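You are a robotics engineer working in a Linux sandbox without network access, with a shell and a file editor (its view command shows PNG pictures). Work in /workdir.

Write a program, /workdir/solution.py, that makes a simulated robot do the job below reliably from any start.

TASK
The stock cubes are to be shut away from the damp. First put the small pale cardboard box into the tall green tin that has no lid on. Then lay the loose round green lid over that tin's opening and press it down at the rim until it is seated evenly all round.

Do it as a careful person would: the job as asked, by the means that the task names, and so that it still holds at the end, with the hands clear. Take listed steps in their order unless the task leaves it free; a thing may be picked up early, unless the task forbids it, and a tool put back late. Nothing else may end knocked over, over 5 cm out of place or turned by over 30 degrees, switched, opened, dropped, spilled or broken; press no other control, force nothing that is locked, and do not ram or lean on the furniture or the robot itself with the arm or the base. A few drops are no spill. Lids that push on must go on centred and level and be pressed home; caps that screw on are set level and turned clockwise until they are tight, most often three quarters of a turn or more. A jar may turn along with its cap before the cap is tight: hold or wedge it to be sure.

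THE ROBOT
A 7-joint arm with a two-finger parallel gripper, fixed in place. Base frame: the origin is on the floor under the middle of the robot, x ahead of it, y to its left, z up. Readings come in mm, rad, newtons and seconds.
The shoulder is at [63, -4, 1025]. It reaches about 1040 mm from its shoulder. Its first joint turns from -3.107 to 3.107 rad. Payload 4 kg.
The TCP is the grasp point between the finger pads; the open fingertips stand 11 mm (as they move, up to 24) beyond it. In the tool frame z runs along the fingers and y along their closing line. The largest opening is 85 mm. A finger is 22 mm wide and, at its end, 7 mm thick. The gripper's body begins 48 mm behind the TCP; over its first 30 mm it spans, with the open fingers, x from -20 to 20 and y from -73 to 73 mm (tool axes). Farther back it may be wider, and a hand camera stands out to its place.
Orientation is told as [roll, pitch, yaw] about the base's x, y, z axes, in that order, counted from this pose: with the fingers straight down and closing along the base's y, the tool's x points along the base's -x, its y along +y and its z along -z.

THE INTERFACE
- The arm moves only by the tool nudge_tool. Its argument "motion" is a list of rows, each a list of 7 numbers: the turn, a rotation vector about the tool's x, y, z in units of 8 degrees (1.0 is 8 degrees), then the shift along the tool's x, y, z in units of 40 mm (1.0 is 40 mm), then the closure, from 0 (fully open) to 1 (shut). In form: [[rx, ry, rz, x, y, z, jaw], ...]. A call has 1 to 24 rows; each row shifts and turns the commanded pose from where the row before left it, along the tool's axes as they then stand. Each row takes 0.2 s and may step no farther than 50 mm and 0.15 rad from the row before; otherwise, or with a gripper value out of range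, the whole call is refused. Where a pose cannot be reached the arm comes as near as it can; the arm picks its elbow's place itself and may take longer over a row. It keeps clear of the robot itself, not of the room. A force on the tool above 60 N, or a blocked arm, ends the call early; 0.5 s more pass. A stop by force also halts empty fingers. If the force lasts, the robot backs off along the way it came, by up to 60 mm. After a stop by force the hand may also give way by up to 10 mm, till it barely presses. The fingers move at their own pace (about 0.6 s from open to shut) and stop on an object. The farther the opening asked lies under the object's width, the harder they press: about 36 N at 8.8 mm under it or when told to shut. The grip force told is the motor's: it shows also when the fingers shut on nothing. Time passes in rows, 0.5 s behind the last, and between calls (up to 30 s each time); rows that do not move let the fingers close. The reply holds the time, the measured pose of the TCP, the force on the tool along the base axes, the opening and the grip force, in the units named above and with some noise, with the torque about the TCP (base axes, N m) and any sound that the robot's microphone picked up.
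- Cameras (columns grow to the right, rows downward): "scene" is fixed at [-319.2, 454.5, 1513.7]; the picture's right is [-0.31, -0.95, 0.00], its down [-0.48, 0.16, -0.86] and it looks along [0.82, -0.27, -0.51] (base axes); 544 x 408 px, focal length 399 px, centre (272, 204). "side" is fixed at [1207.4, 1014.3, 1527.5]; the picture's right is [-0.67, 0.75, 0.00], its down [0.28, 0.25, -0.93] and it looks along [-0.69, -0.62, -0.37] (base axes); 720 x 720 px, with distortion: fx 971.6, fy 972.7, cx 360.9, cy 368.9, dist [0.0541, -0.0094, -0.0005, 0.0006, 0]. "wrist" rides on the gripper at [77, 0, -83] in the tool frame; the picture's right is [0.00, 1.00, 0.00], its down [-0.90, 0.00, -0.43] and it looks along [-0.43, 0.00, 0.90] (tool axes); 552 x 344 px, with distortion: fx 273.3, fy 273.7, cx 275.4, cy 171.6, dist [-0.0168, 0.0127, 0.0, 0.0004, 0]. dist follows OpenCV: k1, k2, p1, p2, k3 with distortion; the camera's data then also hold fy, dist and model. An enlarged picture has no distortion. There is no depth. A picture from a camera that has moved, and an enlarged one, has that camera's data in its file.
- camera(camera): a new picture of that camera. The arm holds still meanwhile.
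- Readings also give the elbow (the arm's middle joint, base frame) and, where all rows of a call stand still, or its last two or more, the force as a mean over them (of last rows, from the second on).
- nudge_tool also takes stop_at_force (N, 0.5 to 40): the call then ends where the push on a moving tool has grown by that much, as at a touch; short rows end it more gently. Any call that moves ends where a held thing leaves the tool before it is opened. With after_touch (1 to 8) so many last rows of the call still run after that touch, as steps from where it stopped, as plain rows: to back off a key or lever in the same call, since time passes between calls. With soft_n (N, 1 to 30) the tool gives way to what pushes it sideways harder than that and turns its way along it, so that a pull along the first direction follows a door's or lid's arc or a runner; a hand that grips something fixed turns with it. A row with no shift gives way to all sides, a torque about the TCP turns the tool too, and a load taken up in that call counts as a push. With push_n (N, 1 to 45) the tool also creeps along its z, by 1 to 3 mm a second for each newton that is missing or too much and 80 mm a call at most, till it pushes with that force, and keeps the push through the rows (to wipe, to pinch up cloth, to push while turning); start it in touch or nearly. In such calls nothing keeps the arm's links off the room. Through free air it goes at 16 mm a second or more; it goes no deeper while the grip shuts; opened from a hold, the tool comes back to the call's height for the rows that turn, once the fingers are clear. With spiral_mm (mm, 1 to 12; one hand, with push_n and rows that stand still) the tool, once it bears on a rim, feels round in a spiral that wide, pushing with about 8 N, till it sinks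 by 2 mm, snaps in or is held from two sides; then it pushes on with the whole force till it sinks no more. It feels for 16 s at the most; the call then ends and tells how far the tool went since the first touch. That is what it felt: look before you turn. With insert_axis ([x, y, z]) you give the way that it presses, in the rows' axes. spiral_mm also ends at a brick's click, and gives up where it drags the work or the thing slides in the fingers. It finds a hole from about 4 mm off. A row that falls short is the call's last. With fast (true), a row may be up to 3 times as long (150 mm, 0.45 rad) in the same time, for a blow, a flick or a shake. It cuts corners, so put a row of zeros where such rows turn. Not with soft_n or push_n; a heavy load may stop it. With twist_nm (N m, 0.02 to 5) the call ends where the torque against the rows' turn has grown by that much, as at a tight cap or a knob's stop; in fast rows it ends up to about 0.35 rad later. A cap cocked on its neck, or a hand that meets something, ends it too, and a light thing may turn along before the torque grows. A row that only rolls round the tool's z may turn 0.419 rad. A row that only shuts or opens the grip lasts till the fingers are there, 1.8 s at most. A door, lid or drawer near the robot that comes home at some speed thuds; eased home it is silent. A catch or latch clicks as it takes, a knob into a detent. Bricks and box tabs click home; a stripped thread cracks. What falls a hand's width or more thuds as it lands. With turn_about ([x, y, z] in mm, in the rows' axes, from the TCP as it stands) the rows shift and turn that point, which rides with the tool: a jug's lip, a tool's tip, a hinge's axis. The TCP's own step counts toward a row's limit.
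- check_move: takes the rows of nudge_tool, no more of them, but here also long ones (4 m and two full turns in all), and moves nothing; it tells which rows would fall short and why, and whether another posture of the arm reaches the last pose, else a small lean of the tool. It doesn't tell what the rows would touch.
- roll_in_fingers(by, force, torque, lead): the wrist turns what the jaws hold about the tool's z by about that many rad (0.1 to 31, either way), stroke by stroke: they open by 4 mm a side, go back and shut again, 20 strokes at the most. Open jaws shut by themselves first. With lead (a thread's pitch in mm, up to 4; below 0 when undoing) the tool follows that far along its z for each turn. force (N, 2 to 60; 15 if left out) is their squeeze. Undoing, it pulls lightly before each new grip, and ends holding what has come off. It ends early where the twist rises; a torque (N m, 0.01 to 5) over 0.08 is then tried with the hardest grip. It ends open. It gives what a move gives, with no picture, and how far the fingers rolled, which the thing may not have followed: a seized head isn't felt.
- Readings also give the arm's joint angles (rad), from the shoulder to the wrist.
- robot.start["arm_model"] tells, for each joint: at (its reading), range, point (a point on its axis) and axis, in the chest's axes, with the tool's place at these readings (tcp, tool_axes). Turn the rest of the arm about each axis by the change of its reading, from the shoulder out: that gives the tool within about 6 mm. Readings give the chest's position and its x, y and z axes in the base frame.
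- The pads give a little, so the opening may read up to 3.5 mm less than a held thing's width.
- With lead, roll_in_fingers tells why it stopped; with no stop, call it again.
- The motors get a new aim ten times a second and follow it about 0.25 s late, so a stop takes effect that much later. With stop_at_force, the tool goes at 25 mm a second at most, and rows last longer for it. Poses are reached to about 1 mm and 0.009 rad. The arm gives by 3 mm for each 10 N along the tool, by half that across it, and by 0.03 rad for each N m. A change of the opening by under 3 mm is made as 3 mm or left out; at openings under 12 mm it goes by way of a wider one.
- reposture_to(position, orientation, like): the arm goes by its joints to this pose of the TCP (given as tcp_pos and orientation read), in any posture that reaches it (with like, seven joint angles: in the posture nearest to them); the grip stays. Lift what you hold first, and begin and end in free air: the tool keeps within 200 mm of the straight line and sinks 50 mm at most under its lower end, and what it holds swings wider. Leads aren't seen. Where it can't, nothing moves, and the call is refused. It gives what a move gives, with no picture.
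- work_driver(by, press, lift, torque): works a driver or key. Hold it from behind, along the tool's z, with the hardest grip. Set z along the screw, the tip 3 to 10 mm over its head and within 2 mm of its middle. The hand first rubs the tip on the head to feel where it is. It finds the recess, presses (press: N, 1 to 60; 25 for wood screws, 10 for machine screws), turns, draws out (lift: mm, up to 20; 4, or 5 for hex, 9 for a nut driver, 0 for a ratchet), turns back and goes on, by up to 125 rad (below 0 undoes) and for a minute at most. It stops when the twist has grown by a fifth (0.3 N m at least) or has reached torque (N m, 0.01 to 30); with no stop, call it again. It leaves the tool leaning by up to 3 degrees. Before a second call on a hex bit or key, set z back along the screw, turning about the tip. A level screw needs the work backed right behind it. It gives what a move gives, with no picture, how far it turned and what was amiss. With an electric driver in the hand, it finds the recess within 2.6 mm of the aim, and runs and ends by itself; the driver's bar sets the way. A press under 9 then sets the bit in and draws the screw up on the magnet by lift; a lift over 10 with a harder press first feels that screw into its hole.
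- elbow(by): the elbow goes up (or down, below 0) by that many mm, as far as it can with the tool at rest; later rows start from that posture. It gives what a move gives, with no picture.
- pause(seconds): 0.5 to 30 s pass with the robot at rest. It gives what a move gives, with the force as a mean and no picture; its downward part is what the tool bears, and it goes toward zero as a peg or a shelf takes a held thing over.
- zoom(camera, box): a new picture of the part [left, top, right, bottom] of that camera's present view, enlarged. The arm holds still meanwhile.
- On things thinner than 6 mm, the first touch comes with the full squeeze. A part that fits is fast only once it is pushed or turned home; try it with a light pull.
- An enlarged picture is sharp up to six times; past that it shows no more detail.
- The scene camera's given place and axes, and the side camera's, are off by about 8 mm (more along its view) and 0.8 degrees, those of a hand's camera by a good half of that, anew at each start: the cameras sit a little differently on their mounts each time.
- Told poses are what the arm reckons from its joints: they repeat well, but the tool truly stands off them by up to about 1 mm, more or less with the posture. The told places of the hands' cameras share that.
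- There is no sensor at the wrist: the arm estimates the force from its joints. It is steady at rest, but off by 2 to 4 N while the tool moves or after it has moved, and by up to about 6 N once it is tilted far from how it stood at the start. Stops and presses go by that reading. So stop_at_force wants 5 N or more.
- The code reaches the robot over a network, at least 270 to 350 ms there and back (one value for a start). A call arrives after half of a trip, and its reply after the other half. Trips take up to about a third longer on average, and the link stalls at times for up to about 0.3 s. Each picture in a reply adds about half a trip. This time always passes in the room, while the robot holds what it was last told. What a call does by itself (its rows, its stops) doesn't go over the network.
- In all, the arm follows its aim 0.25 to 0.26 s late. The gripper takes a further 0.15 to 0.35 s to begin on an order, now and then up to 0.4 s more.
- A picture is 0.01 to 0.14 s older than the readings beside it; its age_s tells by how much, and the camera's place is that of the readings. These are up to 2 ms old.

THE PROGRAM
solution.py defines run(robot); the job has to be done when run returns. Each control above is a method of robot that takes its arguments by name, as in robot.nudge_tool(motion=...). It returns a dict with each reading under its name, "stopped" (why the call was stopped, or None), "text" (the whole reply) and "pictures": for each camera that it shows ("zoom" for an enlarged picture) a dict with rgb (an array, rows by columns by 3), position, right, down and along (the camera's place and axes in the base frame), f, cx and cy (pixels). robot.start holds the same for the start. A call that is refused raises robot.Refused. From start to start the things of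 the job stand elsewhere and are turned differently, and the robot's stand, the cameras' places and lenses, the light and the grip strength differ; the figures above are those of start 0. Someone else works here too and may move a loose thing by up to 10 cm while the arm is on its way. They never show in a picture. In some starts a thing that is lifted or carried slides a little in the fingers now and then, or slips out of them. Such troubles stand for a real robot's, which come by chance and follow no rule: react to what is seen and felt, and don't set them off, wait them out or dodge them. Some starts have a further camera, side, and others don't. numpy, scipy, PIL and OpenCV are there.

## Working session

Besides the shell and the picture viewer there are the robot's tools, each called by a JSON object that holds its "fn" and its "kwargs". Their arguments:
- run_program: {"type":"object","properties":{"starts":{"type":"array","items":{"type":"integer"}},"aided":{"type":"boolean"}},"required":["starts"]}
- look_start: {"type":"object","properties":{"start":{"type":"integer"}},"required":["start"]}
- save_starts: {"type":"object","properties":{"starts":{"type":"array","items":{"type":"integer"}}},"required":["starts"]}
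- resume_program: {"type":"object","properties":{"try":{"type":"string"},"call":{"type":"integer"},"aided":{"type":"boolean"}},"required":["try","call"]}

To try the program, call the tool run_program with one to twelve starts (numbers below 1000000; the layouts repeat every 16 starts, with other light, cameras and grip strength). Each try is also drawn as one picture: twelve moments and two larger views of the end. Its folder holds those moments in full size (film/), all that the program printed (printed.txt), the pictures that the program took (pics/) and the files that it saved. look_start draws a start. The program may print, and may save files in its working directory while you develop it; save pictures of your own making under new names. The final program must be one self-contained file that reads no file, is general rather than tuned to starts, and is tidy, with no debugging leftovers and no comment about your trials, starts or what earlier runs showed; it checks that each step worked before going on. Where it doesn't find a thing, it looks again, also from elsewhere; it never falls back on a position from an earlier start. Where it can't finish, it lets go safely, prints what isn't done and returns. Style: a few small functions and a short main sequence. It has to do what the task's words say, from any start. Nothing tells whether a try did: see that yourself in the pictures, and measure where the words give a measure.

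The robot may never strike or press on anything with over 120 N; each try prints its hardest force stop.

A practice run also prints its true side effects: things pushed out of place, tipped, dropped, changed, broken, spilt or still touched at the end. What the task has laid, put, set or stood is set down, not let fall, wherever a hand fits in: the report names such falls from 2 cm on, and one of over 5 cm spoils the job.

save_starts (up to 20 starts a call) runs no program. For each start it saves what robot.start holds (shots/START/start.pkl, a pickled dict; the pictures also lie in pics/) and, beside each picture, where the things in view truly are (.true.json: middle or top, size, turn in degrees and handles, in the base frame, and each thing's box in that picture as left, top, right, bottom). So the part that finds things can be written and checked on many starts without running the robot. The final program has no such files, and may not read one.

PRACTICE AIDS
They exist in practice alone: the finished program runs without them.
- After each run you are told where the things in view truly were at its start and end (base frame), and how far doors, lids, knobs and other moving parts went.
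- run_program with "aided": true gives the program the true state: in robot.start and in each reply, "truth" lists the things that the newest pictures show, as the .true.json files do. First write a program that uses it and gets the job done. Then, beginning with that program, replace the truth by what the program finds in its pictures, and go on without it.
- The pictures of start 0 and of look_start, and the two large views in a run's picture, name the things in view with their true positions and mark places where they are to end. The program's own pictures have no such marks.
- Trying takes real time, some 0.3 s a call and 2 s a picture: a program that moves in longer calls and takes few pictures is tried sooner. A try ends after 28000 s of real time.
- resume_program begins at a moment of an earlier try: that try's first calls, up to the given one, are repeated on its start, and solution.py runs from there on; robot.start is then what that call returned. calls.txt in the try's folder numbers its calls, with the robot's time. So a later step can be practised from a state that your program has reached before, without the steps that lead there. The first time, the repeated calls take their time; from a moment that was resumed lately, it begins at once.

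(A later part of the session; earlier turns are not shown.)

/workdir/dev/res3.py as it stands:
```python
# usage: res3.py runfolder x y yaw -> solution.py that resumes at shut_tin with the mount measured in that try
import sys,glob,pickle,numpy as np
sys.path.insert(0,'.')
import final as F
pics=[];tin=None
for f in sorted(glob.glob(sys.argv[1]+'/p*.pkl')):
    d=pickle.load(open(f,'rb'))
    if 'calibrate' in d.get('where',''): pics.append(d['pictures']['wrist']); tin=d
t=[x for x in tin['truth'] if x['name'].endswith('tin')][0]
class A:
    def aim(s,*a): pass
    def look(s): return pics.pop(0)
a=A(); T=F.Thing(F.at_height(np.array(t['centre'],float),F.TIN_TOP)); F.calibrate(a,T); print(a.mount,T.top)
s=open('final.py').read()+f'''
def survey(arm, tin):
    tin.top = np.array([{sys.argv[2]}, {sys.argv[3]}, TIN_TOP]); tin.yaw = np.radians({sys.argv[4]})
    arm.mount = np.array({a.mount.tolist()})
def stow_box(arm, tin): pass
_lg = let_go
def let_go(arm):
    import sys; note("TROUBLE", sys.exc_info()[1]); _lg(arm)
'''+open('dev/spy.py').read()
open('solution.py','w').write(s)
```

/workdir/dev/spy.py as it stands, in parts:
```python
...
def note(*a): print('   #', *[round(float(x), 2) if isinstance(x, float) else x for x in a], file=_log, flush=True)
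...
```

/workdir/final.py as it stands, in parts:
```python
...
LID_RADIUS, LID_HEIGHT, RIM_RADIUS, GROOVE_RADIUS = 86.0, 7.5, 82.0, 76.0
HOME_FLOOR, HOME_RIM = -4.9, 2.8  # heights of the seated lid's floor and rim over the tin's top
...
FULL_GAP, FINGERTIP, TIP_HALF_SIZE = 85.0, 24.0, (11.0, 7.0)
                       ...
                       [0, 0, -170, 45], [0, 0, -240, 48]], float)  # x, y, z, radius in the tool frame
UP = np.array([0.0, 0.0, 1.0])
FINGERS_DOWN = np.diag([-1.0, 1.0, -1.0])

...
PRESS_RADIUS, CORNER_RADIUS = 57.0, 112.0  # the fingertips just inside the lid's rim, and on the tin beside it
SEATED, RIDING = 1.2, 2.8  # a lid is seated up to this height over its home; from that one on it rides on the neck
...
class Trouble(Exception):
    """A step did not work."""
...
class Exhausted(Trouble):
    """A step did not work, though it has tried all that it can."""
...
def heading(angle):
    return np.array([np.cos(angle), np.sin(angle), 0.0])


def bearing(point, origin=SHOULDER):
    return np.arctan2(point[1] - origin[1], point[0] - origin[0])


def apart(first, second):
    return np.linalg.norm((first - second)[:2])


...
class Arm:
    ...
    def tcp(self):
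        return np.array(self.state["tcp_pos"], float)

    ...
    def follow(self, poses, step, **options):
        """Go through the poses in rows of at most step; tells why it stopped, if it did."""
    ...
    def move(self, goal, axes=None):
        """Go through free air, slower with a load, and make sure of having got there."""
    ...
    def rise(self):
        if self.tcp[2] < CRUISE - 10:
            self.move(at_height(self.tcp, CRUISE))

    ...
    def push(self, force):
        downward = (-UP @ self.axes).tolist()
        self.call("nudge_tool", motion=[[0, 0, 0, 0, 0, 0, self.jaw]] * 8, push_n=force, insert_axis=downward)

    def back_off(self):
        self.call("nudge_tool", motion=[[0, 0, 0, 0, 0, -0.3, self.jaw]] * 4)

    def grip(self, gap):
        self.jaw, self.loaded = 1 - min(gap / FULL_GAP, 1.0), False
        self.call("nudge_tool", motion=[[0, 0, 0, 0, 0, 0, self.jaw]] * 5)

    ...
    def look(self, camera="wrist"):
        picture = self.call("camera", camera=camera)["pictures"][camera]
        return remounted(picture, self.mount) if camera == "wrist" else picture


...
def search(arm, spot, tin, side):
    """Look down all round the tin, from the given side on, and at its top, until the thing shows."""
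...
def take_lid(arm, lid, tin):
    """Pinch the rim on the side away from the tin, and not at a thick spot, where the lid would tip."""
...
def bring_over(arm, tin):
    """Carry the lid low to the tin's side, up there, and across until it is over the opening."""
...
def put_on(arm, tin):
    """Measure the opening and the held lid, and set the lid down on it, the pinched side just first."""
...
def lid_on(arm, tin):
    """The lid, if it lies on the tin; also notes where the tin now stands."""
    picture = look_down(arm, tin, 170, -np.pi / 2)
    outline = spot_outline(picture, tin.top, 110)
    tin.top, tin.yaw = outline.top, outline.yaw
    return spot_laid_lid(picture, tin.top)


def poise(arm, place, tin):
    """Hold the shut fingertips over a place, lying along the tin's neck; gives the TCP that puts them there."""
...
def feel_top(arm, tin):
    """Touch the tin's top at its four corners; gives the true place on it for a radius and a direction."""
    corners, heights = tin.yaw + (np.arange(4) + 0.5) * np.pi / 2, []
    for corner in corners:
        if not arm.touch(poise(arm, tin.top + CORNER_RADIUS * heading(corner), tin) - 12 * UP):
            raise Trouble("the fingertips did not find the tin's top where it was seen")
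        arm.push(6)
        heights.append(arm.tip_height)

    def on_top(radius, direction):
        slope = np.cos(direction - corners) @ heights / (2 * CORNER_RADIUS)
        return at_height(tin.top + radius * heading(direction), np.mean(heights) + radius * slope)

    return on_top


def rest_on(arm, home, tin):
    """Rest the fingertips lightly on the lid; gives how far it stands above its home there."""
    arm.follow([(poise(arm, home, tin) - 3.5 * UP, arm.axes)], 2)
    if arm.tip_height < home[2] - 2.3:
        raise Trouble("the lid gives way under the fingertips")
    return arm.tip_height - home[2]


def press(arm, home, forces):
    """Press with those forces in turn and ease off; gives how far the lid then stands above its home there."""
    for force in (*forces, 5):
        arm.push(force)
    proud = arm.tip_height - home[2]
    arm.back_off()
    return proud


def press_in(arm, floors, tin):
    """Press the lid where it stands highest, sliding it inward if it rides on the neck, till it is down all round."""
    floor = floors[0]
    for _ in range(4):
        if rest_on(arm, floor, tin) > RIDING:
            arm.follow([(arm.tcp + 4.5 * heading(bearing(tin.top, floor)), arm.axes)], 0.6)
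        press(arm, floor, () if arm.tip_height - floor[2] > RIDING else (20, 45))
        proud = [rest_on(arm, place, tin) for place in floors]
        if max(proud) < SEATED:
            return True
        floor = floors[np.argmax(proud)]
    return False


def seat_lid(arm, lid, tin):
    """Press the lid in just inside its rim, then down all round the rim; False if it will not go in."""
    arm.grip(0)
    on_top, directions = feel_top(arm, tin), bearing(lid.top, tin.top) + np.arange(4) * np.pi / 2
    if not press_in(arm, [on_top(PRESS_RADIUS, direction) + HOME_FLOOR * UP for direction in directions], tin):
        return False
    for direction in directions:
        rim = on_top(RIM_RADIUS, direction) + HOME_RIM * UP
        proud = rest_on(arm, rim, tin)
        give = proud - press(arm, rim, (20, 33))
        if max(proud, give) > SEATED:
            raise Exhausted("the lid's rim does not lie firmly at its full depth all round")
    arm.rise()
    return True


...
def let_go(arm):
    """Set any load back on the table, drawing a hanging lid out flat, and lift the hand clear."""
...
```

{"fn": "resume_program", "kwargs": {"try": "114_start5160", "call": 63, "aided": true}}

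```text
start 5160: the program ran to its end; ended at 631 s after 248 calls; force stops 0; side effects: none; picture: runs/117_start5160/film.png
truly, at the start (base frame, mm): stock cube box middle [687.0, 169.0, 756.0], turned -117.0 degrees; stained cracker tin middle [507.0, 330.0, 894.0], turned -22.0 degrees
truly, at the end (base frame, mm): stained cracker tin middle [503.0, 303.0, 894.0], turned -28.0 degrees; stained tin lid middle [503.0, 303.0, 1066.0], turned -70.0 degrees
The box is in the tin, and the lid is seated all round.
```

```bash
cd /workdir && python3 dev/seatstats.py 117; cat > dev/lg.sh <<'E'
grep -v "poise/move.*[0-9 ]$" $1/log.txt | grep -v feel_top | sed -E "s/'insert_axis': \[[^]]*\]//; s/J \[[^]]*\]//; s/persist\/shut_tin\///" | cut -c1-230
E
sh dev/lg.sh runs/117_start5160
```

```text
117_start5160  |f 4.6 >f 1.9 |f 2.0 |f 2.2 |f 2.1 |f 2.1 |f 2.2 >f 2.3 |f 2.0 |f 2.3 |f 1.9 |f 1.8 |f 2.1 >f 2.1 |f 1.8 |f 2.1 |f 1.8 |f 2.0 |f 2.2 >f 2.2 |f 1.9 |f 2.2 |f 2.2 |f 1.9
117_start5160  |f 1.6 >f-0.2 |f 0.1 |f 0.2 |f 0.4 |f 0.2 |-0.4 >-0.4 | 0.1 > 0.0 | 0.3 > 0.1 |-0.1 >-0.0
1 128.6 lid_on/look_down/grip nudge {'motion': 5} [441.0, 284.9, 1122.5] [0.133, 0.009, -0.932] F [0.7, -0.6, -1.2] gap 85.3 0.2   
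2 129.8 lid_on/look_down/aim/travel/rise/move nudge {'motion': 2} [441.0, 284.5, 1167.5] [0.133, 0.009, -0.932] F [-0.9, -0.3, -3.6] gap 85.3 0.1   
3 131.2 lid_on/look_down/aim/travel/move nudge {'motion': 3} [490.6, 307.9, 1236.0] [0.155, 0.0, -0.934] F [-0.5, 0.4, -2.2] gap 85.3 0.0   
4 lid_on/look_down/look camera {'camera': 'wrist'}  [('tin', [507.0, 330.0, 894.0], -22.0, 0), ('lid', [509.0, 330.0, 1070.0], -129.0, 1)]
5 134.3 seat_lid/grip nudge {'motion': 5} [490.6, 307.9, 1236.0] [0.155, 0.0, -0.934] F [-0.5, 0.5, -1.6] gap 0.0 31.9   
32 193.4 seat_lid/press_in/rest_on nudge {'motion': 10} [566.1, 329.4, 1091.1] [0.023, 0.017, -1.567] F [-0.6, 1.4, 8.2] gap 0.0 30.2   
33 195.8 seat_lid/press_in nudge {'motion': 8} [563.7, 328.9, 1090.6] [0.028, 0.016, -1.569] F [2.4, 0.8, 8.1] gap 0.0 29.8   
34 198.2 seat_lid/press_in/press/push nudge {'motion': 8, 'push_n': 5, } [561.7, 329.5, 1088.3] [0.017, 0.016, -1.567] F [-0.9, 1.6, 3.0] gap 0.0 29.9   
35 200.0 seat_lid/press_in/press/back_off nudge {'motion': 4} [561.1, 328.8, 1132.6] [0.017, 0.016, -1.567] F [-1.5, -1.6, -2.2] gap 0.0 32.1   ['heard: snap']
39 206.0 seat_lid/press_in/rest_on nudge {'motion': 10} [567.0, 330.3, 1088.4] [0.019, 0.009, -1.567] F [0.3, -0.2, 4.2] gap 0.0 29.7   
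44 215.8 seat_lid/press_in/rest_on nudge {'motion': 10} [510.2, 386.9, 1088.5] [-0.005, 0.005, -3.14] F [-2.9, 0.8, 5.6] gap 0.0 30.2   
49 225.5 seat_lid/press_in/rest_on nudge {'motion': 10} [453.0, 329.7, 1088.6] [0.0, 0.003, -1.572] F [0.1, -0.7, 6.0] gap 0.0 29.9   
54 235.2 seat_lid/press_in/rest_on nudge {'motion': 10} [510.1, 272.6, 1088.6] [-0.002, 0.007, 3.142] F [-0.4, -1.7, 8.6] gap 0.0 29.8   
59 242.7 seat_lid/press_in/rest_on nudge {'motion': 11} [510.1, 387.1, 1088.5] [-0.009, 0.002, -3.137] F [0.5, 0.9, 5.6] gap 0.0 29.8   
60 245.1 seat_lid/press_in/press/push nudge {'motion': 8, 'push_n': 20, } [509.9, 386.9, 1088.3] [-0.016, 0.011, -3.135] F [0.2, 1.1, 19.4] gap 0.0 30.1   
61 247.5 seat_lid/press_in/press/push nudge {'motion': 8, 'push_n': 45, } [509.6, 386.6, 1088.1] [-0.031, 0.021, -3.135] F [-1.1, 0.1, 44.8] gap 0.0 29.5   
62 249.9 seat_lid/press_in/press/push nudge {'motion': 8, 'push_n': 5, } [510.1, 387.2, 1088.5] [-0.005, 0.0, -3.136] F [-1.6, 0.1, 5.2] gap 0.0 29.8   
63 251.6 seat_lid/press_in/press/back_off nudge {'motion': 4} [510.7, 387.8, 1130.8] [-0.005, 0.0, -3.136] F [0.0, 0.9, -1.3] gap 0.0 32.0   
67 260.2 seat_lid/press_in/rest_on nudge {'motion': 10} [566.9, 330.2, 1088.4] [0.025, 0.008, -1.564] F [1.4, 1.2, 5.0] gap 0.0 30.2   
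72 269.9 seat_lid/press_in/rest_on nudge {'motion': 10} [509.6, 386.9, 1088.5] [-0.003, 0.003, 3.138] F [2.0, -0.2, 6.6] gap 0.0 29.7   
77 279.7 seat_lid/press_in/rest_on nudge {'motion': 10} [452.8, 329.9, 1088.5] [0.0, 0.004, -1.574] F [-2.6, -0.9, 7.9] gap 0.0 29.9   
82 289.4 seat_lid/press_in/rest_on nudge {'motion': 10} [510.4, 274.0, 1088.3] [-0.004, 0.003, -3.138] F [-2.1, -1.8, 4.8] gap 0.0 30.0   
87 296.8 seat_lid/press_in/rest_on nudge {'motion': 10} [509.8, 387.0, 1088.4] [-0.007, 0.007, -3.14] F [0.9, 0.2, 5.1] gap 0.0 30.0   
88 299.2 seat_lid/press_in/press/push nudge {'motion': 8, 'push_n': 20, } [509.6, 386.8, 1088.2] [-0.018, 0.016, -3.14] F [0.7, -0.2, 21.0] gap 0.0 29.8   
89 301.6 seat_lid/press_in/press/push nudge {'motion': 8, 'push_n': 45, } [509.4, 386.5, 1088.0] [-0.032, 0.026, -3.14] F [0.2, -1.1, 44.2] gap 0.0 29.3   
90 304.0 seat_lid/press_in/press/push nudge {'motion': 8, 'push_n': 5, } [509.8, 387.1, 1088.4] [-0.005, 0.007, -3.14] F [-0.9, -1.0, 5.1] gap 0.0 29.9   
91 305.6 seat_lid/press_in/press/back_off nudge {'motion': 4} [511.2, 387.4, 1130.5] [-0.002, -0.004, -3.141] F [0.3, 0.5, -1.9] gap 0.0 32.5   
95 314.6 seat_lid/press_in/rest_on nudge {'motion': 11} [566.6, 329.7, 1088.3] [0.025, 0.017, -1.576] F [-2.4, -0.2, 5.1] gap 0.0 29.9   
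100 324.4 seat_lid/press_in/rest_on nudge {'motion': 10} [510.3, 386.7, 1088.4] [-0.005, 0.007, -3.135] F [-1.3, 1.9, 5.7] gap 0.0 29.7   
105 334.2 seat_lid/press_in/rest_on nudge {'motion': 10} [452.2, 330.2, 1088.4] [0.007, -0.002, -1.573] F [-0.7, 1.1, 4.5] gap 0.0 29.9   
110 344.1 seat_lid/press_in/rest_on nudge {'motion': 11} [510.1, 273.2, 1088.5] [-0.002, 0.005, 3.14] F [-1.0, -1.4, 6.4] gap 0.0 30.1   
115 351.3 seat_lid/press_in/rest_on nudge {'motion': 10} [509.9, 387.5, 1088.5] [-0.011, 0.0, -3.138] F [-0.6, 0.4, 5.0] gap 0.0 29.8   
116 353.8 seat_lid/press_in/press/push nudge {'motion': 8, 'push_n': 20, } [509.8, 387.3, 1088.3] [-0.019, 0.009, -3.138] F [-0.8, 0.2, 19.9] gap 0.0 29.8   
117 356.2 seat_lid/press_in/press/push nudge {'motion': 8, 'push_n': 45, } [509.7, 386.8, 1088.0] [-0.035, 0.019, -3.138] F [-1.1, -1.0, 45.4] gap 0.0 29.5   
118 358.6 seat_lid/press_in/press/push nudge {'motion': 8, 'push_n': 5, } [510.3, 387.4, 1088.4] [-0.007, 0.0, -3.138] F [-0.2, -2.5, 5.6] gap 0.0 30.2   
119 360.2 seat_lid/press_in/press/back_off nudge {'motion': 4} [511.2, 388.1, 1130.0] [-0.007, 0.0, -3.138] F [-0.5, -0.7, -2.8] gap 0.0 31.9   
123 368.9 seat_lid/press_in/rest_on nudge {'motion': 10} [566.2, 330.1, 1088.3] [0.026, 0.012, -1.576] F [0.4, 1.5, 3.7] gap 0.0 29.8   
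128 378.7 seat_lid/press_in/rest_on nudge {'motion': 10} [510.5, 386.5, 1088.5] [-0.005, 0.009, -3.138] F [-1.4, 0.7, 4.8] gap 0.0 29.8   
133 388.5 seat_lid/press_in/rest_on nudge {'motion': 10} [453.4, 330.2, 1088.7] [0.0, 0.003, -1.567] F [-0.3, -0.5, 5.8] gap 0.0 30.1   
138 398.4 seat_lid/press_in/rest_on nudge {'motion': 11} [510.5, 272.5, 1088.4] [0.0, 0.005, 3.14] F [-1.1, 0.5, 4.8] gap 0.0 29.9   
139 401.6 lid_on/look_down/grip nudge {'motion': 5} [510.9, 272.4, 1088.7] [-0.004, 0.003, -3.14] F [-1.1, 0.1, -2.3] gap 85.3 0.0   
140 402.9 lid_on/look_down/aim/travel/rise/move nudge {'motion': 2} [510.6, 272.8, 1162.2] [0.0, -0.002, -3.138] F [1.5, 2.4, -4.1] gap 85.3 0.0   
141 403.9 lid_on/look_down/aim/travel/rise/move nudge {'motion': 1} [511.6, 272.3, 1168.0] [0.0, -0.002, -3.14] F [0.9, 1.4, -3.2] gap 85.3 0.0   
142 408.9 lid_on/look_down/aim/travel/move nudge {'motion': 21} [492.4, 307.8, 1236.4] [0.169, 0.0, -0.932] F [0.2, -1.2, -3.1] gap 85.3 0.2   
143 lid_on/look_down/look camera {'camera': 'wrist'}  [('tin', [509.0, 308.0, 894.0], -24.0, 0), ('lid', [508.0, 308.0, 1068.0], -130.0, 0)]
144 412.7 take_lid/hover/travel/move nudge {'motion': 12} [441.1, 354.4, 1181.5] [0.0, 0.002, -2.163] F [-0.3, 1.5, -3.7] gap 85.3 0.1   
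145 415.3 take_lid/pinch/grip nudge {'motion': 5} [441.4, 354.3, 1182.7] [0.002, 0.004, -2.161] F [0.3, 1.4, -3.1] gap 28.1 0.1   
146 416.8 take_lid/pinch/move nudge {'motion': 2} [440.4, 353.3, 1112.7] [0.002, 0.003, -2.152] F [0.1, 1.5, -2.6] gap 28.1 0.0   
147 420.4 take_lid/pinch/touch nudge {'motion': 14, 'stop_at_force': 6} [441.3, 353.2, 1092.5] [0.002, 0.002, -2.152] F [-0.7, 2.8, -4.2] gap 28.1 0.0   
148 422.6 take_lid/pinch/take/grip nudge {'motion': 5} [441.3, 353.1, 1092.7] [0.002, 0.002, -2.141] F [0.0, 1.1, -3.4] gap 8.1 39.9   
149 427.6 take_lid nudge {'motion': 21} [441.5, 353.5, 1153.0] [0.0, 0.004, -2.152] F [-0.5, 1.8, -3.4] gap 7.2 39.5   ['heard: pop']
150 429.0 take_lid/move nudge {'motion': 3} [441.9, 353.4, 1222.5] [0.028, 0.108, -2.152] F [-1.0, 0.1, -3.5] gap 7.2 39.5   
151 430.2 bring_over/move nudge {'motion': 2} [438.6, 355.7, 1222.6] [0.028, 0.11, -2.151] F [-1.7, 1.0, -4.4] gap 7.2 39.7   
152 433.2 put_on/locate/aim/travel/move nudge {'motion': 11} [482.1, 276.2, 1227.5] [0.096, 0.002, -0.972] F [-2.9, 1.2, -3.9] gap 7.2 40.2   
153 put_on/locate/look camera {'camera': 'wrist'}  [('box', [467.0, 330.0, 760.0], 139.0, 0), ('tin', [503.0, 303.0, 894.0], -28.0, 0), ('lid', [554.0, 314.0, 1203.0], -70.0, 0)]
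154 put_on/look camera {'camera': 'wrist'}  [('box', [467.0, 330.0, 760.0], 139.0, 0), ('tin', [503.0, 303.0, 894.0], -28.0, 0), ('lid', [554.0, 314.0, 1203.0], -70.0, 0)]
155 436.2 put_on/move nudge {'motion': 5} [431.0, 263.4, 1128.6] [0.129, 0.015, -0.972] F [-0.3, -0.5, -2.2] gap 7.2 40.0   
156 437.2 put_on/move nudge {'motion': 1} [432.4, 264.0, 1107.7] [0.139, 0.012, -0.972] F [-0.4, 1.9, -1.2] gap 7.2 39.9   
157 440.9 put_on/touch nudge {'motion': 14, 'stop_at_force': 6} [432.2, 264.1, 1092.9] [0.139, 0.012, -0.972] F [1.1, 0.0, -2.8] gap 7.2 39.8  stopped in row 14: the force on the tool changed by as much as was ask 
158 443.2 put_on/release/grip nudge {'motion': 5} [432.2, 264.4, 1093.8] [0.139, 0.012, -0.972] F [1.5, 1.5, -1.5] gap 18.8 0.0   
159 444.2 put_on/move nudge {'motion': 1} [432.6, 264.3, 1122.8] [0.138, 0.012, -0.972] F [0.3, -0.1, -2.7] gap 19.1 0.0   
160 446.8 lid_on/look_down/grip nudge {'motion': 5} [432.5, 264.6, 1123.0] [0.138, 0.012, -0.972] F [0.1, 0.0, -3.2] gap 85.3 0.0   
161 448.0 lid_on/look_down/aim/travel/rise/move nudge {'motion': 2} [432.8, 264.5, 1166.9] [0.139, 0.012, -0.972] F [-1.1, 0.2, -2.4] gap 85.3 0.1   
162 449.5 lid_on/look_down/aim/travel/move nudge {'motion': 3} [489.3, 284.6, 1236.4] [0.138, 0.004, -0.972] F [-1.0, -0.7, -0.9] gap 85.3 0.0   
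163 lid_on/look_down/look camera {'camera': 'wrist'}  [('tin', [503.0, 303.0, 894.0], -28.0, 0), ('lid', [503.0, 303.0, 1068.0], -70.0, 0)]
164 452.7 seat_lid/grip nudge {'motion': 5} [489.2, 284.4, 1236.5] [0.135, -0.002, -0.972] F [-0.7, -1.7, 0.1] gap 0.0 30.7   
192 514.2 seat_lid/press_in/rest_on nudge {'motion': 10} [451.7, 320.8, 1088.1] [0.002, 0.005, -1.891] F [-1.3, 1.4, 5.5] gap 0.0 29.6   
193 516.6 seat_lid/press_in/press/push nudge {'motion': 8, 'push_n': 20, } [451.8, 320.6, 1086.7] [0.005, 0.01, -1.89] F [-2.0, 0.9, 19.9] gap 0.0 30.0   
194 519.0 seat_lid/press_in/press/push nudge {'motion': 8, 'push_n': 45, } [451.2, 320.5, 1086.0] [0.017, 0.019, -1.89] F [-5.0, -2.3, 44.7] gap 0.0 29.8   
195 521.5 seat_lid/press_in/press/push nudge {'motion': 8, 'push_n': 5, } [451.7, 320.8, 1086.3] [0.0, 0.002, -1.89] F [-2.9, -0.9, 5.6] gap 0.0 29.9   
196 523.0 seat_lid/press_in/press/back_off nudge {'motion': 4} [451.7, 320.1, 1130.6] [0.0, 0.003, -1.89] F [0.5, -0.3, -2.0] gap 0.0 30.6   ['heard: snap']
200 528.9 seat_lid/press_in/rest_on nudge {'motion': 10} [452.2, 320.9, 1086.6] [0.001, -0.002, -1.89] F [-1.5, -1.3, 3.9] gap 0.0 29.5   
205 538.6 seat_lid/press_in/rest_on nudge {'motion': 10} [487.5, 248.5, 1086.7] [0.0, 0.005, 2.828] F [-1.1, -2.2, 6.4] gap 0.0 29.7   
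210 548.4 seat_lid/press_in/rest_on nudge {'motion': 10} [560.4, 285.0, 1086.6] [0.0, 0.003, -1.892] F [-0.2, 2.2, 4.5] gap 0.0 30.1   
215 558.1 seat_lid/press_in/rest_on nudge {'motion': 10} [523.9, 356.4, 1086.5] [-0.003, 0.005, 2.824] F [0.0, 0.1, 2.0] gap 0.0 29.4   
219 567.0 seat_lid/rest_on nudge {'motion': 10} [427.9, 328.5, 1093.9] [0.0, 0.004, -1.894] F [-1.1, -1.1, 4.6] gap 0.0 29.9   
220 569.4 seat_lid/press/push nudge {'motion': 8, 'push_n': 20, } [427.7, 328.4, 1093.7] [0.007, 0.011, -1.893] F [-1.7, -1.2, 20.6] gap 0.0 29.9   
221 571.8 seat_lid/press/push nudge {'motion': 8, 'push_n': 33, } [427.6, 328.4, 1093.6] [0.012, 0.014, -1.894] F [-2.8, -2.5, 33.0] gap 0.0 29.9   
222 574.2 seat_lid/press/push nudge {'motion': 8, 'push_n': 5, } [428.0, 328.6, 1093.9] [0.0, 0.004, -1.894] F [-0.3, -0.7, 4.8] gap 0.0 29.9   
223 575.8 seat_lid/press/back_off nudge {'motion': 4} [427.9, 328.4, 1138.0] [-0.002, 0.0, -1.892] F [0.4, 0.0, -3.7] gap 0.0 30.5   
227 584.5 seat_lid/rest_on nudge {'motion': 10} [480.1, 225.0, 1094.4] [0.0, 0.004, 2.822] F [-0.5, 0.5, 4.6] gap 0.0 29.5   
228 586.9 seat_lid/press/push nudge {'motion': 8, 'push_n': 20, } [479.9, 224.9, 1094.2] [-0.009, 0.01, 2.822] F [-2.3, -0.7, 20.4] gap 0.0 30.0   
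229 589.3 seat_lid/press/push nudge {'motion': 8, 'push_n': 33, } [479.8, 224.8, 1094.1] [-0.016, 0.016, 2.822] F [-3.9, -1.6, 32.8] gap 0.0 29.8   
230 591.7 seat_lid/press/push nudge {'motion': 8, 'push_n': 5, } [480.2, 225.1, 1094.3] [0.0, 0.003, 2.822] F [-0.9, 0.2, 4.9] gap 0.0 29.6   
231 593.3 seat_lid/press/back_off nudge {'motion': 4} [480.0, 225.2, 1138.8] [0.002, 0.0, 2.822] F [-1.5, 1.0, -2.2] gap 0.0 30.7   
235 602.0 seat_lid/rest_on nudge {'motion': 10} [584.1, 276.8, 1094.2] [0.005, 0.009, -1.897] F [-0.4, 0.7, 1.9] gap 0.0 30.4   
236 604.4 seat_lid/press/push nudge {'motion': 8, 'push_n': 20, } [583.8, 276.6, 1093.8] [0.016, 0.02, -1.897] F [-0.5, 0.5, 19.4] gap 0.0 29.6   
237 606.8 seat_lid/press/push nudge {'motion': 8, 'push_n': 33, } [583.6, 276.6, 1093.7] [0.024, 0.025, -1.897] F [-1.1, 0.0, 32.1] gap 0.0 30.0   
238 609.2 seat_lid/press/push nudge {'motion': 8, 'push_n': 5, } [584.1, 276.7, 1094.1] [0.007, 0.01, -1.897] F [-0.4, 1.4, 4.6] gap 0.0 29.8   
239 610.9 seat_lid/press/back_off nudge {'motion': 4} [584.5, 276.7, 1134.7] [-0.002, 0.003, -1.897] F [-1.7, -0.3, -2.3] gap 0.0 30.3   
243 619.9 seat_lid/rest_on nudge {'motion': 10} [531.0, 379.6, 1094.2] [-0.032, 0.019, 2.815] F [-0.2, -1.9, 3.1] gap 0.0 30.0   
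244 622.3 seat_lid/press/push nudge {'motion': 8, 'push_n': 20, } [530.8, 379.3, 1093.9] [-0.045, 0.024, 2.815] F [0.0, -1.9, 20.8] gap 0.0 30.0   
245 624.7 seat_lid/press/push nudge {'motion': 8, 'push_n': 33, } [530.6, 379.2, 1093.8] [-0.056, 0.028, 2.815] F [-0.1, -2.0, 32.3] gap 0.0 30.1   
246 627.1 seat_lid/press/push nudge {'motion': 8, 'push_n': 5, } [531.0, 379.7, 1094.2] [-0.031, 0.019, 2.815] F [-0.3, -2.1, 5.0] gap 0.0 29.9   
247 628.7 seat_lid/press/back_off nudge {'motion': 4} [530.6, 378.9, 1136.8] [-0.029, 0.019, 2.816] F [-0.1, 0.7, -2.5] gap 0.0 30.4   
248 630.5 seat_lid/rise/move nudge {'motion': 1} [531.4, 379.5, 1166.9] [-0.122, 0.073, 2.812] F [0.2, 0.0, -3.2] gap 0.0 30.4   
```

```bash
cd /workdir && python3 - <<'E'
s=open('final.py').read()
old=s[s.index('def rest_on'):s.index('def seat_lid')]
new='''def rest_on(arm, home, tin):
    """Rest the fingertips lightly on the lid; gives how far it stands above its home there."""
    arm.follow([(poise(arm, home, tin) - 3.5 * UP, arm.axes)], 2)
    if arm.tip_height < home[2] - 2.3:
        arm.back_off()
        raise Trouble("the lid gives way under the fingertips")
    return arm.tip_height - home[2]


def press(arm, home, *forces):
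    """Press with those forces in turn and ease off; gives how far the lid then stands above its home there."""
    for force in (*forces, 5):
        arm.push(force)
    return arm.tip_height - home[2]


def press_in(arm, floors, tin):
    """Press the lid where it stands highest, sliding it inward if it rides on the neck, till it is down all round."""
    floor = floors[0]
    for _ in range(3):
        proud = rest_on(arm, floor, tin)
        if proud > RIDING:
            arm.follow([(arm.tcp + 4.5 * heading(bearing(tin.top, floor)), arm.axes)], 0.6)
            proud = press(arm, floor)
        if proud <= RIDING:
            press(arm, floor, 20, 45)
        arm.back_off()
        heights = [rest_on(arm, place, tin) for place in floors]
        arm.back_off()
        if max(heights) < SEATED:
            return True
        floor = floors[np.argmax(heights)]
    return False


'''
s=s.replace(old,new)
s=s.replace('''        give = proud - press(arm, rim, (20, 33))
''','''        give = proud - press(arm, rim, 20, 33)
        arm.back_off()
''')
open('final.py','w').write(s)
E
awk 'length>120' final.py; python3 dev/res3.py runs/114_start5160 507 330 -22
```

```text
[ 1.23879575 -0.76049524 -1.26127209  0.00464588  0.00373557  0.00145969] [ 508.24637918  330.72489691 1068.        ]
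```

{"fn": "resume_program", "kwargs": {"try": "114_start5160", "call": 63, "aided": true}}

```text
start 5160: the program ran to its end; ended at 365 s after 116 calls; force stops 0; side effects: none; picture: runs/118_start5160/film.png
truly, at the start (base frame, mm): stock cube box middle [687.0, 169.0, 756.0], turned -117.0 degrees; stained cracker tin middle [507.0, 330.0, 894.0], turned -22.0 degrees
truly, at the end (base frame, mm): stained cracker tin middle [507.0, 330.0, 894.0], turned -22.0 degrees; stained tin lid middle [507.0, 330.0, 1066.0], turned -130.0 degrees
The box is in the tin, and the lid is seated all round.
```

```bash
cd /workdir && python3 dev/seatstats.py 118; cat dev/t_slide.py; echo ------; cat dev/t_lay.py | head -60
```

```text
118_start5160  |f 4.4 >f 4.3 |f 4.5 |f 1.8 |f 1.4 |f 1.5 |f 1.9 >f 0.2 |f 0.4 |f 0.4 |f 0.1 |f-0.0 |-0.2 >-0.1 |-0.1 >-0.1 |-0.2 >-0.3 |-0.1 >-0.1

def rel(arm):
    arm.look("scene"); t = {x["name"].split()[-1]: x for x in arm.state["truth"]}
    if "lid" not in t: arm.look(); t = {x["name"].split()[-1]: x for x in arm.state["truth"]}
    return np.array(t["tin"]["centre"]), np.array(t["lid"]["centre"]), t["lid"]["tilt"]
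def run(robot):
    arm = Arm(robot); arm.jaw = 1.0
    t, l, tilt = rel(arm); print(t, l - t, tilt, arm.tcp, arm.state["force"])
    d = heading(bearing(t, arm.tcp + FINGERTIP * arm.axes[:, 2])); print("dir", d.round(2))
    for k in range(4):
        arm.follow([(arm.tcp + 2 * d, arm.axes)], 0.6)
        t, l, tilt = rel(arm); print(t, l - t, tilt, arm.tcp, arm.state["force"])
------

OVER = [0.0]
def rel(arm):
    arm.look("scene"); t = {x["name"].split()[-1]: x for x in arm.state["truth"]}
    if "lid" not in t or "tin" not in t: return None
    return np.array(t["lid"]["centre"]), t["lid"]["tilt"], np.array(t["tin"]["centre"])
_sh = spot_held_lid
LAST = {}
def spot_held_lid(picture, tcp, axes):
    m, n = _sh(picture, tcp, axes); LAST["droop"] = -np.degrees(np.arctan2(n[1], n[2]))
    t = {x["name"].split()[-1]: x for x in LAST["arm"].state["truth"]}
    LAST["tin"] = np.array(t["tin"]["centre"]) if "tin" in t else None
    LAST["err"] = (tcp + axes @ m - t["lid"]["centre"]) @ axes if "lid" in t else np.zeros(3)
    return m, n
def shut_tin(arm, tin):
    LAST["arm"] = arm
    overs = @OVERS@
    prev = None
    for k in range(12):
        try:
            lid = lid_on(arm, tin) or search(arm, spot_lid, tin, 1)
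            if lid is None: return
            take_lid(arm, lid, tin)
            bring_over(arm, tin)
            OVER[0] = overs[k % len(overs)]; globals()["LAYING_SLOPE"] = OVER[0]
            put_on(arm, tin)
            frame = turn((bearing(tin.top)) * UP)
            lid_on(arm, tin)
            l, tilt, t = rel(arm)
            t0 = LAST["tin"] if LAST["tin"] is not None else t
            note("RESULT", OVER[0], round(LAST["droop"]), *((l - t) @ frame).round(1), tilt, *((t - t0) @ frame)[:2].round(1),
                 round(apart(t0, prev)) if prev is not None else 0, *LAST["err"][:2].round(1))
            prev = t
        except Trouble as t:
            note("RESULT trouble", t); let_go(arm)

_st = spot_tin
def spot_tin(picture, near):
    r = _st(picture, near)
    if "arm" in LAST and LAST["arm"].loaded:
        score, top = guess_tin(picture, near, 30)
        xy, misses = robust_fit(partial(hole_misses, picture, hole_edges(picture, top)), top[:2])
        t = {x["name"].split()[-1]: x for x in LAST["arm"].state["truth"]}
        note("HOLE", score, int(apart(top, near)), np.sum(misses < 2), len(misses), r is not None, t.get("lid", {}).get("tilt"))
    return r
```

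```bash
cd /workdir && cat > dev/t_seat.py <<'E'

def rel(arm):
    arm.rise(); arm.look("scene"); t = {x["name"].split()[-1]: x for x in arm.state["truth"]}
    if "lid" not in t or "tin" not in t: return None
    return (np.array(t["lid"]["centre"]) - t["tin"]["centre"]).tolist(), t["lid"]["tilt"], t["tin"]["centre"]
_sh = spot_held_lid
OFF = [np.zeros(3)]
def spot_held_lid(picture, tcp, axes):
    m, n = _sh(picture, tcp, axes)
    return m + OFF[0], n
def stow_box(arm, tin): pass
def shut_tin(arm, tin):
    rng = np.random.default_rng(int(arm.tcp.sum() * 10))
    for k in range(7):
        try:
            lid = lid_on(arm, tin) or search(arm, spot_lid, tin, 1)
            if lid is None: return
            take_lid(arm, lid, tin)
            bring_over(arm, tin)
            OFF[0] = rng.uniform(1.5, 4) * heading(rng.uniform(0, 7))
            put_on(arm, tin)
            lid = lid_on(arm, tin)
            before = rel(arm)
            if lid is None or apart(lid.top, tin.top) > 6:
                note("RESULT off", before); continue
            wrong = [0, np.pi / 2, 0, np.pi, 0, -np.pi / 2, 0][k]
            arm.grip(0)
            on_top, directions = feel_top(arm, tin), wrong + bearing(lid.top, tin.top) + np.arange(4) * np.pi / 2
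            ok = press_in(arm, [on_top(PRESS_RADIUS, direction) + HOME_FLOOR * UP for direction in directions], tin)
            note("RESULT", round(wrong, 1), (lid.top - tin.top)[:2].round(1), before, ok, rel(arm))
        except Trouble as t:
            note("RESULT trouble", t); let_go(arm)
E
{ cat final.py dev/t_seat.py dev/spy.py; } > solution.py; python3 -c "import ast;ast.parse(open('solution.py').read())"
```

```text
(no output)
```

{"fn": "run_program", "kwargs": {"starts": [5160,5161,5162,4157,4153,5163], "aided": true}}

```text
start 5160: the program ran to its end; ended at 1077 s after 540 calls; force stops 0; side effects: none; picture: runs/119_start5160/film.png
truly, at the start (base frame, mm): stock cube box middle [687.0, 169.0, 756.0], turned -117.0 degrees; stained cracker tin middle [507.0, 330.0, 894.0], turned -22.0 degrees
truly, at the end (base frame, mm): stock cube box middle [687.0, 169.0, 756.0], turned -117.0 degrees; stained cracker tin middle [501.0, 329.0, 894.0], turned -13.0 degrees; stained tin lid middle [501.0, 330.0, 1066.0], turned -156.0 degrees
The box is in the tin, and the lid is seated all round.

start 5161: the program ran to its end; ended at 360 s after 171 calls; force stops 0; side effects: none; picture: runs/119_start5161/film.png
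truly, at the start (base frame, mm): stock cube box middle [798.0, 116.0, 756.0], turned -28.0 degrees; stained cracker tin middle [566.0, 330.0, 895.0], turned -54.0 degrees
truly, at the end (base frame, mm): stock cube box middle [798.0, 116.0, 756.0], turned -28.0 degrees; stained cracker tin middle [548.0, 345.0, 894.0], turned -46.0 degrees; stained tin lid middle [548.0, 345.0, 1066.0], turned -121.0 degrees
truly, parts that move: dial turns from 0 (shut) to 355 (open) degrees: 0 at the start, 0 to 0 on the way, 0 at the end
The box is in the tin, and the lid is seated all round.

start 5162: the program ran to its end; ended at 401 s after 179 calls; force stops 0; side effects: none; picture: runs/119_start5162/film.png
truly, at the start (base frame, mm): stock cube box middle [710.0, 215.0, 758.0], turned -75.0 degrees; stained cracker tin middle [432.0, 276.0, 894.0], turned 46.0 degrees
truly, at the end (base frame, mm): stock cube box middle [710.0, 215.0, 758.0], turned -75.0 degrees; stained cracker tin middle [432.0, 282.0, 894.0], turned 49.0 degrees; stained tin lid middle [432.0, 281.0, 1066.0], turned 24.0 degrees
The box is in the tin, and the lid is seated all round.

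start 4157: the program ran to its end; ended at 772 s after 363 calls; force stops 0; side effects: none; picture: runs/119_start4157/film.png
truly, at the start (base frame, mm): stock cube box middle [587.0, 24.0, 756.0], turned -62.0 degrees; stained cracker tin middle [507.0, 244.0, 894.0], turned -54.0 degrees
truly, at the end (base frame, mm): stock cube box middle [587.0, 24.0, 756.0], turned -62.0 degrees; stained cracker tin middle [512.0, 240.0, 894.0], turned -55.0 degrees; stained tin lid middle [513.0, 240.0, 1066.0], turned -173.0 degrees
truly, parts that move: dial turns from 0 (shut) to 355 (open) degrees: 0 at the start, 0 to 0 on the way, 0 at the end
The box is in the tin, and the lid is seated all round.

start 4153: the program ran to its end; ended at 864 s after 411 calls; force stops 0; side effects: none; picture: runs/119_start4153/film.png
truly, at the start (base frame, mm): stock cube box middle [798.0, 116.0, 756.0], turned -28.0 degrees; stained cracker tin middle [566.0, 330.0, 895.0], turned -54.0 degrees
truly, at the end (base frame, mm): stock cube box middle [798.0, 116.0, 756.0], turned -28.0 degrees; stained cracker tin middle [564.0, 317.0, 894.0], turned -55.0 degrees; stained tin lid middle [564.0, 317.0, 1066.0], turned -162.0 degrees
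truly, parts that move: dial turns from 0 (shut) to 355 (open) degrees: 0 at the start, 0 to 0 on the way, 0 at the end
The box is in the tin, and the lid is seated all round.

start 5163: the program ran to its end; ended at 429 s after 202 calls; force stops 0; side effects: old tin was pushed out of place; picture: runs/119_start5163/film.png
truly, at the start (base frame, mm): stock cube box middle [716.0, 1.0, 756.0], turned -83.0 degrees; stained cracker tin middle [595.0, 293.0, 895.0], turned -60.0 degrees
truly, at the end (base frame, mm): stock cube box middle [716.0, 1.0, 756.0], turned -83.0 degrees; stained cracker tin middle [529.0, 264.0, 894.0], turned -53.0 degrees; stained tin lid middle [528.0, 264.0, 1066.0], turned -131.0 degrees
truly, parts that move: dial turns from 0 (shut) to 355 (open) degrees: 0 at the start, 0 to 0 on the way, 0 at the end
The box is in the tin, and the lid is seated all round.
```

```bash
cd /workdir && for d in runs/119_start*; do echo $d; grep "# RESULT" $d/log.txt | cut -c1-200; done; python3 dev/seatstats.py 119
```

```text
runs/119_start4153
   # RESULT trouble the load slipped out of the fingers
   # RESULT trouble the load slipped out of the fingers
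   # RESULT 0 [-3.5 -0.5] ([-5.0, -2.0, 176.0], 1, [566.0, 330.0, 895.0]) False ([-5.0, -2.0, 176.0], 2, [566.0, 330.0, 895.0])
   # RESULT 3.1 [-2.5 -5. ] ([-3.0, -3.0, 175.0], 3, [564.0, 324.0, 894.0]) False ([-3.0, -3.0, 175.0], 3, [564.0, 324.0, 894.0])
   # RESULT 0 [0. 0.] ([0.0, 0.0, 174.0], 0, [567.0, 319.0, 894.0]) True ([0.0, 1.0, 172.0], 0, [567.0, 319.0, 894.0])
   # RESULT trouble the fingers did not close on the thing
   # RESULT trouble the fingers did not close on the thing
runs/119_start4157
   # RESULT off ([1.0, -6.0, 175.0], 6, [513.0, 241.0, 894.0])
   # RESULT 1.6 [-5. -1.] ([-4.0, 1.0, 176.0], 2, [513.0, 241.0, 894.0]) False ([-4.0, 0.0, 175.0], 3, [513.0, 242.0, 894.0])
   # RESULT off ([-5.0, -4.0, 176.0], 4, [511.0, 243.0, 894.0])
   # RESULT 3.1 [-1.5  1. ] ([-2.0, 2.0, 175.0], 1, [510.0, 239.0, 894.0]) True ([0.0, 0.0, 172.0], 0, [510.0, 239.0, 894.0])
   # RESULT trouble the fingers did not close on the thing
   # RESULT trouble the fingers did not close on the thing
   # RESULT trouble the fingers did not close on the thing
runs/119_start5160
   # RESULT 0 [4. 2.] ([4.0, 2.0, 176.0], 2, [507.0, 330.0, 894.0]) False ([4.0, 1.0, 176.0], 2, [507.0, 330.0, 894.0])
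   # RESULT 1.6 [ 1. -2.] ([2.0, -3.0, 176.0], 1, [508.0, 328.0, 894.0]) False ([2.0, -3.0, 175.0], 2, [508.0, 328.0, 894.0])
   # RESULT 0 [0.5 4. ] ([1.0, 3.0, 175.0], 2, [501.0, 323.0, 894.0]) False ([1.0, 2.0, 176.0], 1, [501.0, 323.0, 894.0])
   # RESULT 3.1 [-1.   0.5] ([0.0, -1.0, 174.0], 0, [501.0, 325.0, 894.0]) True ([0.0, 0.0, 172.0], 0, [501.0, 325.0, 894.0])
   # RESULT trouble the fingers did not close on the thing
   # RESULT trouble the fingers did not close on the thing
   # RESULT trouble the fingers did not close on the thing
runs/119_start5161
   # RESULT trouble the load slipped out of the fingers
   # RESULT trouble the load slipped out of the fingers
   # RESULT 0 [-0.5 -1. ] ([-2.0, -2.0, 175.0], 1, [566.0, 330.0, 895.0]) True ([-2.0, -1.0, 173.0], 1, [566.0, 330.0, 895.0])
   # RESULT trouble the fingers did not close on the thing
   # RESULT trouble the load slipped out of the fingers
   # RESULT trouble the fingers did not close on the thing
   # RESULT trouble the load slipped out of the fingers
runs/119_start5162
   # RESULT trouble the load slipped out of the fingers
   # RESULT trouble the load slipped out of the fingers
   # RESULT 0 [1. 3.] ([1.0, 3.0, 176.0], 1, [432.0, 276.0, 894.0]) True ([0.0, -1.0, 172.0], 0, [432.0, 277.0, 894.0])
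   # RESULT trouble the fingers did not close on the thing
   # RESULT trouble the fingers did not close on the thing
   # RESULT trouble the fingers did not close on the thing
   # RESULT trouble the fingers did not close on the thing
runs/119_start5163
   # RESULT trouble the load slipped out of the fingers
   # RESULT 1.6 [ 3. -1.] ([2.0, -2.0, 176.0], 3, [595.0, 293.0, 895.0]) True ([-2.0, -1.0, 173.0], 1, [595.0, 293.0, 895.0])
   # RESULT trouble the load slipped out of the fingers
   # RESULT trouble the fingers did not close on the thing
   # RESULT trouble the load slipped out of the fingers
   # RESULT trouble the fingers did not close on the thing
   # RESULT trouble the fingers did not close on the thing
119_start4153  |f 4.7 >f 5.6 |f 4.7 |f 2.8 |f 0.4 |f 3.2 |f 5.0 >f 5.4 |f 4.9 |f 2.8 |f 0.3 |f 3.2 |f 5.0 >f 5.6 |f 4.8 |f 2.5 |f 0.2 |f 3.3
119_start4153  |f-0.1 >f-0.1 |f-0.2 |f 2.8 |f 4.8 |f 2.1 |f 5.3 >f 5.1 |f-1.0 |f 3.5 |f 5.4 |f 2.1 |f 5.2 >f 4.9 |f-0.4 |f 3.0 |f 4.8 |f 2.1
119_start4153  |f 1.1 >f 0.1 |f-0.2 |f 0.2 |f 0.3 |f 0.4
119_start4157  |f 3.0 >f 3.2 |f 3.2 |f 0.3 |f 3.2 |f 5.3 |f 5.2 >f 5.4 |f 2.1 |f 0.5 |f 3.5 |f 4.7 |f 4.9 >f 4.8 |f 2.1 |f 0.1 |f 3.3 |f 4.8
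119_start4157  |f 1.5 >f 1.5 |f 1.4 |f 3.9 |f 4.3 |f 2.1 |f 4.4 >f 1.7 >f 0.0 |f 0.0 |f 0.0 |f 0.0 |f-0.2
119_start5160  |f 5.5 >f 5.4 |f 5.5 |f 3.2 |f 0.6 |f 3.5 |f 5.5 >f 5.4 |f 5.4 |f 3.1 |f 0.6 |f 3.5 |f 5.3 >f 5.1 |f 5.4 |f 3.2 |f 0.5 |f 3.5
119_start5160  |f 3.6 >f 3.5 |f 3.3 |f 1.0 |f 2.4 |f 4.8 |f 4.8 >f 5.1 |f 3.5 |f 0.8 |f 2.5 |f 4.9 |f 4.7 >f 4.8 |f 3.4 |f 1.0 |f 2.3 |f 4.9
119_start5160  |f 4.9 >f 4.7 |f 4.8 |f 2.1 |f 0.8 |f 3.6 |f 5.0 >f 5.0 |f 5.1 |f 1.8 |f 0.9 |f 3.6 |f 5.0 >f 4.9 |f 4.9 |f 2.1 |f 1.0 |f 4.1
119_start5160  |f 1.8 >f 0.5 |f 0.3 |f 0.3 |f 0.1 |f 0.1
119_start5161  |f 2.0 >f 0.0 |f-0.0 |f 0.0 |f-0.2 |f 0.3
119_start5162  |f 4.4 >f 1.7 >f-0.1 |f 0.0 |f-0.2 |f-0.1 |f-0.1
119_start5163  |f 2.5 >f 2.6 |f 2.4 |f 0.9 |f 3.2 |f 4.7 |f 4.5 >f 1.7 >f-0.6 |f-0.1 |f 0.3 |f 0.4 |f 0.1
```

```bash
cd /workdir && cp final.py final_v4_slide.py && python3 - <<'E'
s=open('final.py').read()
old=s[s.index('def press_in'):s.index('def shut_tin')]
new='''def shove(arm, on_top, direction, tin):
    """Push the lid inward by its edge, with the fingertips just clear of the tin's top."""
    tcp = poise(arm, on_top(LID_RADIUS + TIP_HALF_SIZE[1] + 11, direction) + 2 * UP, tin)
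    arm.follow([(tcp, arm.axes), (tcp - 12 * heading(direction), arm.axes)], 1.5)
    arm.follow([(tcp - 8 * heading(direction) + 25 * UP, arm.axes)], 5)


def press_in(arm, on_top, direction, tin):
    """Press the lid where it stands highest, once it no longer rides on the neck, till it is down all round."""
    def floor(direction):
        return on_top(PRESS_RADIUS, direction) + HOME_FLOOR * UP

    for _ in range(3):
        proud = rest_on(arm, floor(direction), tin)
        if proud > RIDING:
            shove(arm, on_top, direction, tin)
            proud = rest_on(arm, floor(direction), tin)
        if proud <= RIDING:
            press(arm, floor(direction), 20, 45)
        arm.back_off()
        heights = np.array([rest_on(arm, floor(quarter), tin) for quarter in QUARTERS])
        arm.back_off()
        if heights.max() < SEATED:
            return True
        direction = np.angle(heights @ np.exp(1j * QUARTERS))
    return False


def seat_lid(arm, lid, tin):
    """Press the lid in just inside its rim, then down all round the rim; False if it will not go in."""
    arm.grip(0)
    on_top = feel_top(arm, tin)
    if not press_in(arm, on_top, bearing(lid.top, tin.top), tin):
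        return False
    for quarter in QUARTERS:
        rim = on_top(RIM_RADIUS, quarter) + HOME_RIM * UP
        proud = rest_on(arm, rim, tin)
        give = proud - press(arm, rim, 20, 33)
        arm.back_off()
        if max(proud, give) > SEATED:
            raise Exhausted("the lid's rim does not lie firmly at its full depth all round")
    arm.rise()
    return True


'''
s=s.replace(old,new)
s=s.replace('''UP = np.array([0.0, 0.0, 1.0])
''','''UP, QUARTERS = np.array([0.0, 0.0, 1.0]), np.arange(4) * np.pi / 2
''')
s=s.replace("tin.yaw + (np.arange(4) + 0.5) * np.pi / 2, []","tin.yaw + np.pi / 4 + QUARTERS, []")
open('final.py','w').write(s)
t=open('dev/t_seat.py').read()
a=t.index('def shut_tin')
t=t[:a]+'''def shut_tin(arm, tin):
    rng = np.random.default_rng(int(arm.tcp.sum() * 10))
    for k in range(9):
        try:
            lid = lid_on(arm, tin) or search(arm, spot_lid, tin, 1)
            if lid is None: return
            take_lid(arm, lid, tin)
            bring_over(arm, tin)
            OFF[0] = rng.uniform(2, 4) * heading(rng.uniform(0, 7))
            put_on(arm, tin)
            lid = lid_on(arm, tin)
            before = rel(arm)
            if lid is None or apart(lid.top, tin.top) > 6 or apart(lid.top, tin.top) < 1.5:
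                note("RESULT off", before); continue
            arm.grip(0)
            on_top = feel_top(arm, tin)
            shove(arm, on_top, bearing(lid.top, tin.top), tin)
            note("RESULT", (lid.top - tin.top)[:2].round(1), before, rel(arm))
        except Trouble as t:
            note("RESULT trouble", t); let_go(arm)
'''
open('dev/t_shove.py','w').write(t)
E
awk 'length>120' final.py; { cat final.py dev/t_shove.py dev/spy.py; } > solution.py; python3 -c "import ast;ast.parse(open('solution.py').read())"
```

```text
(no output)
```

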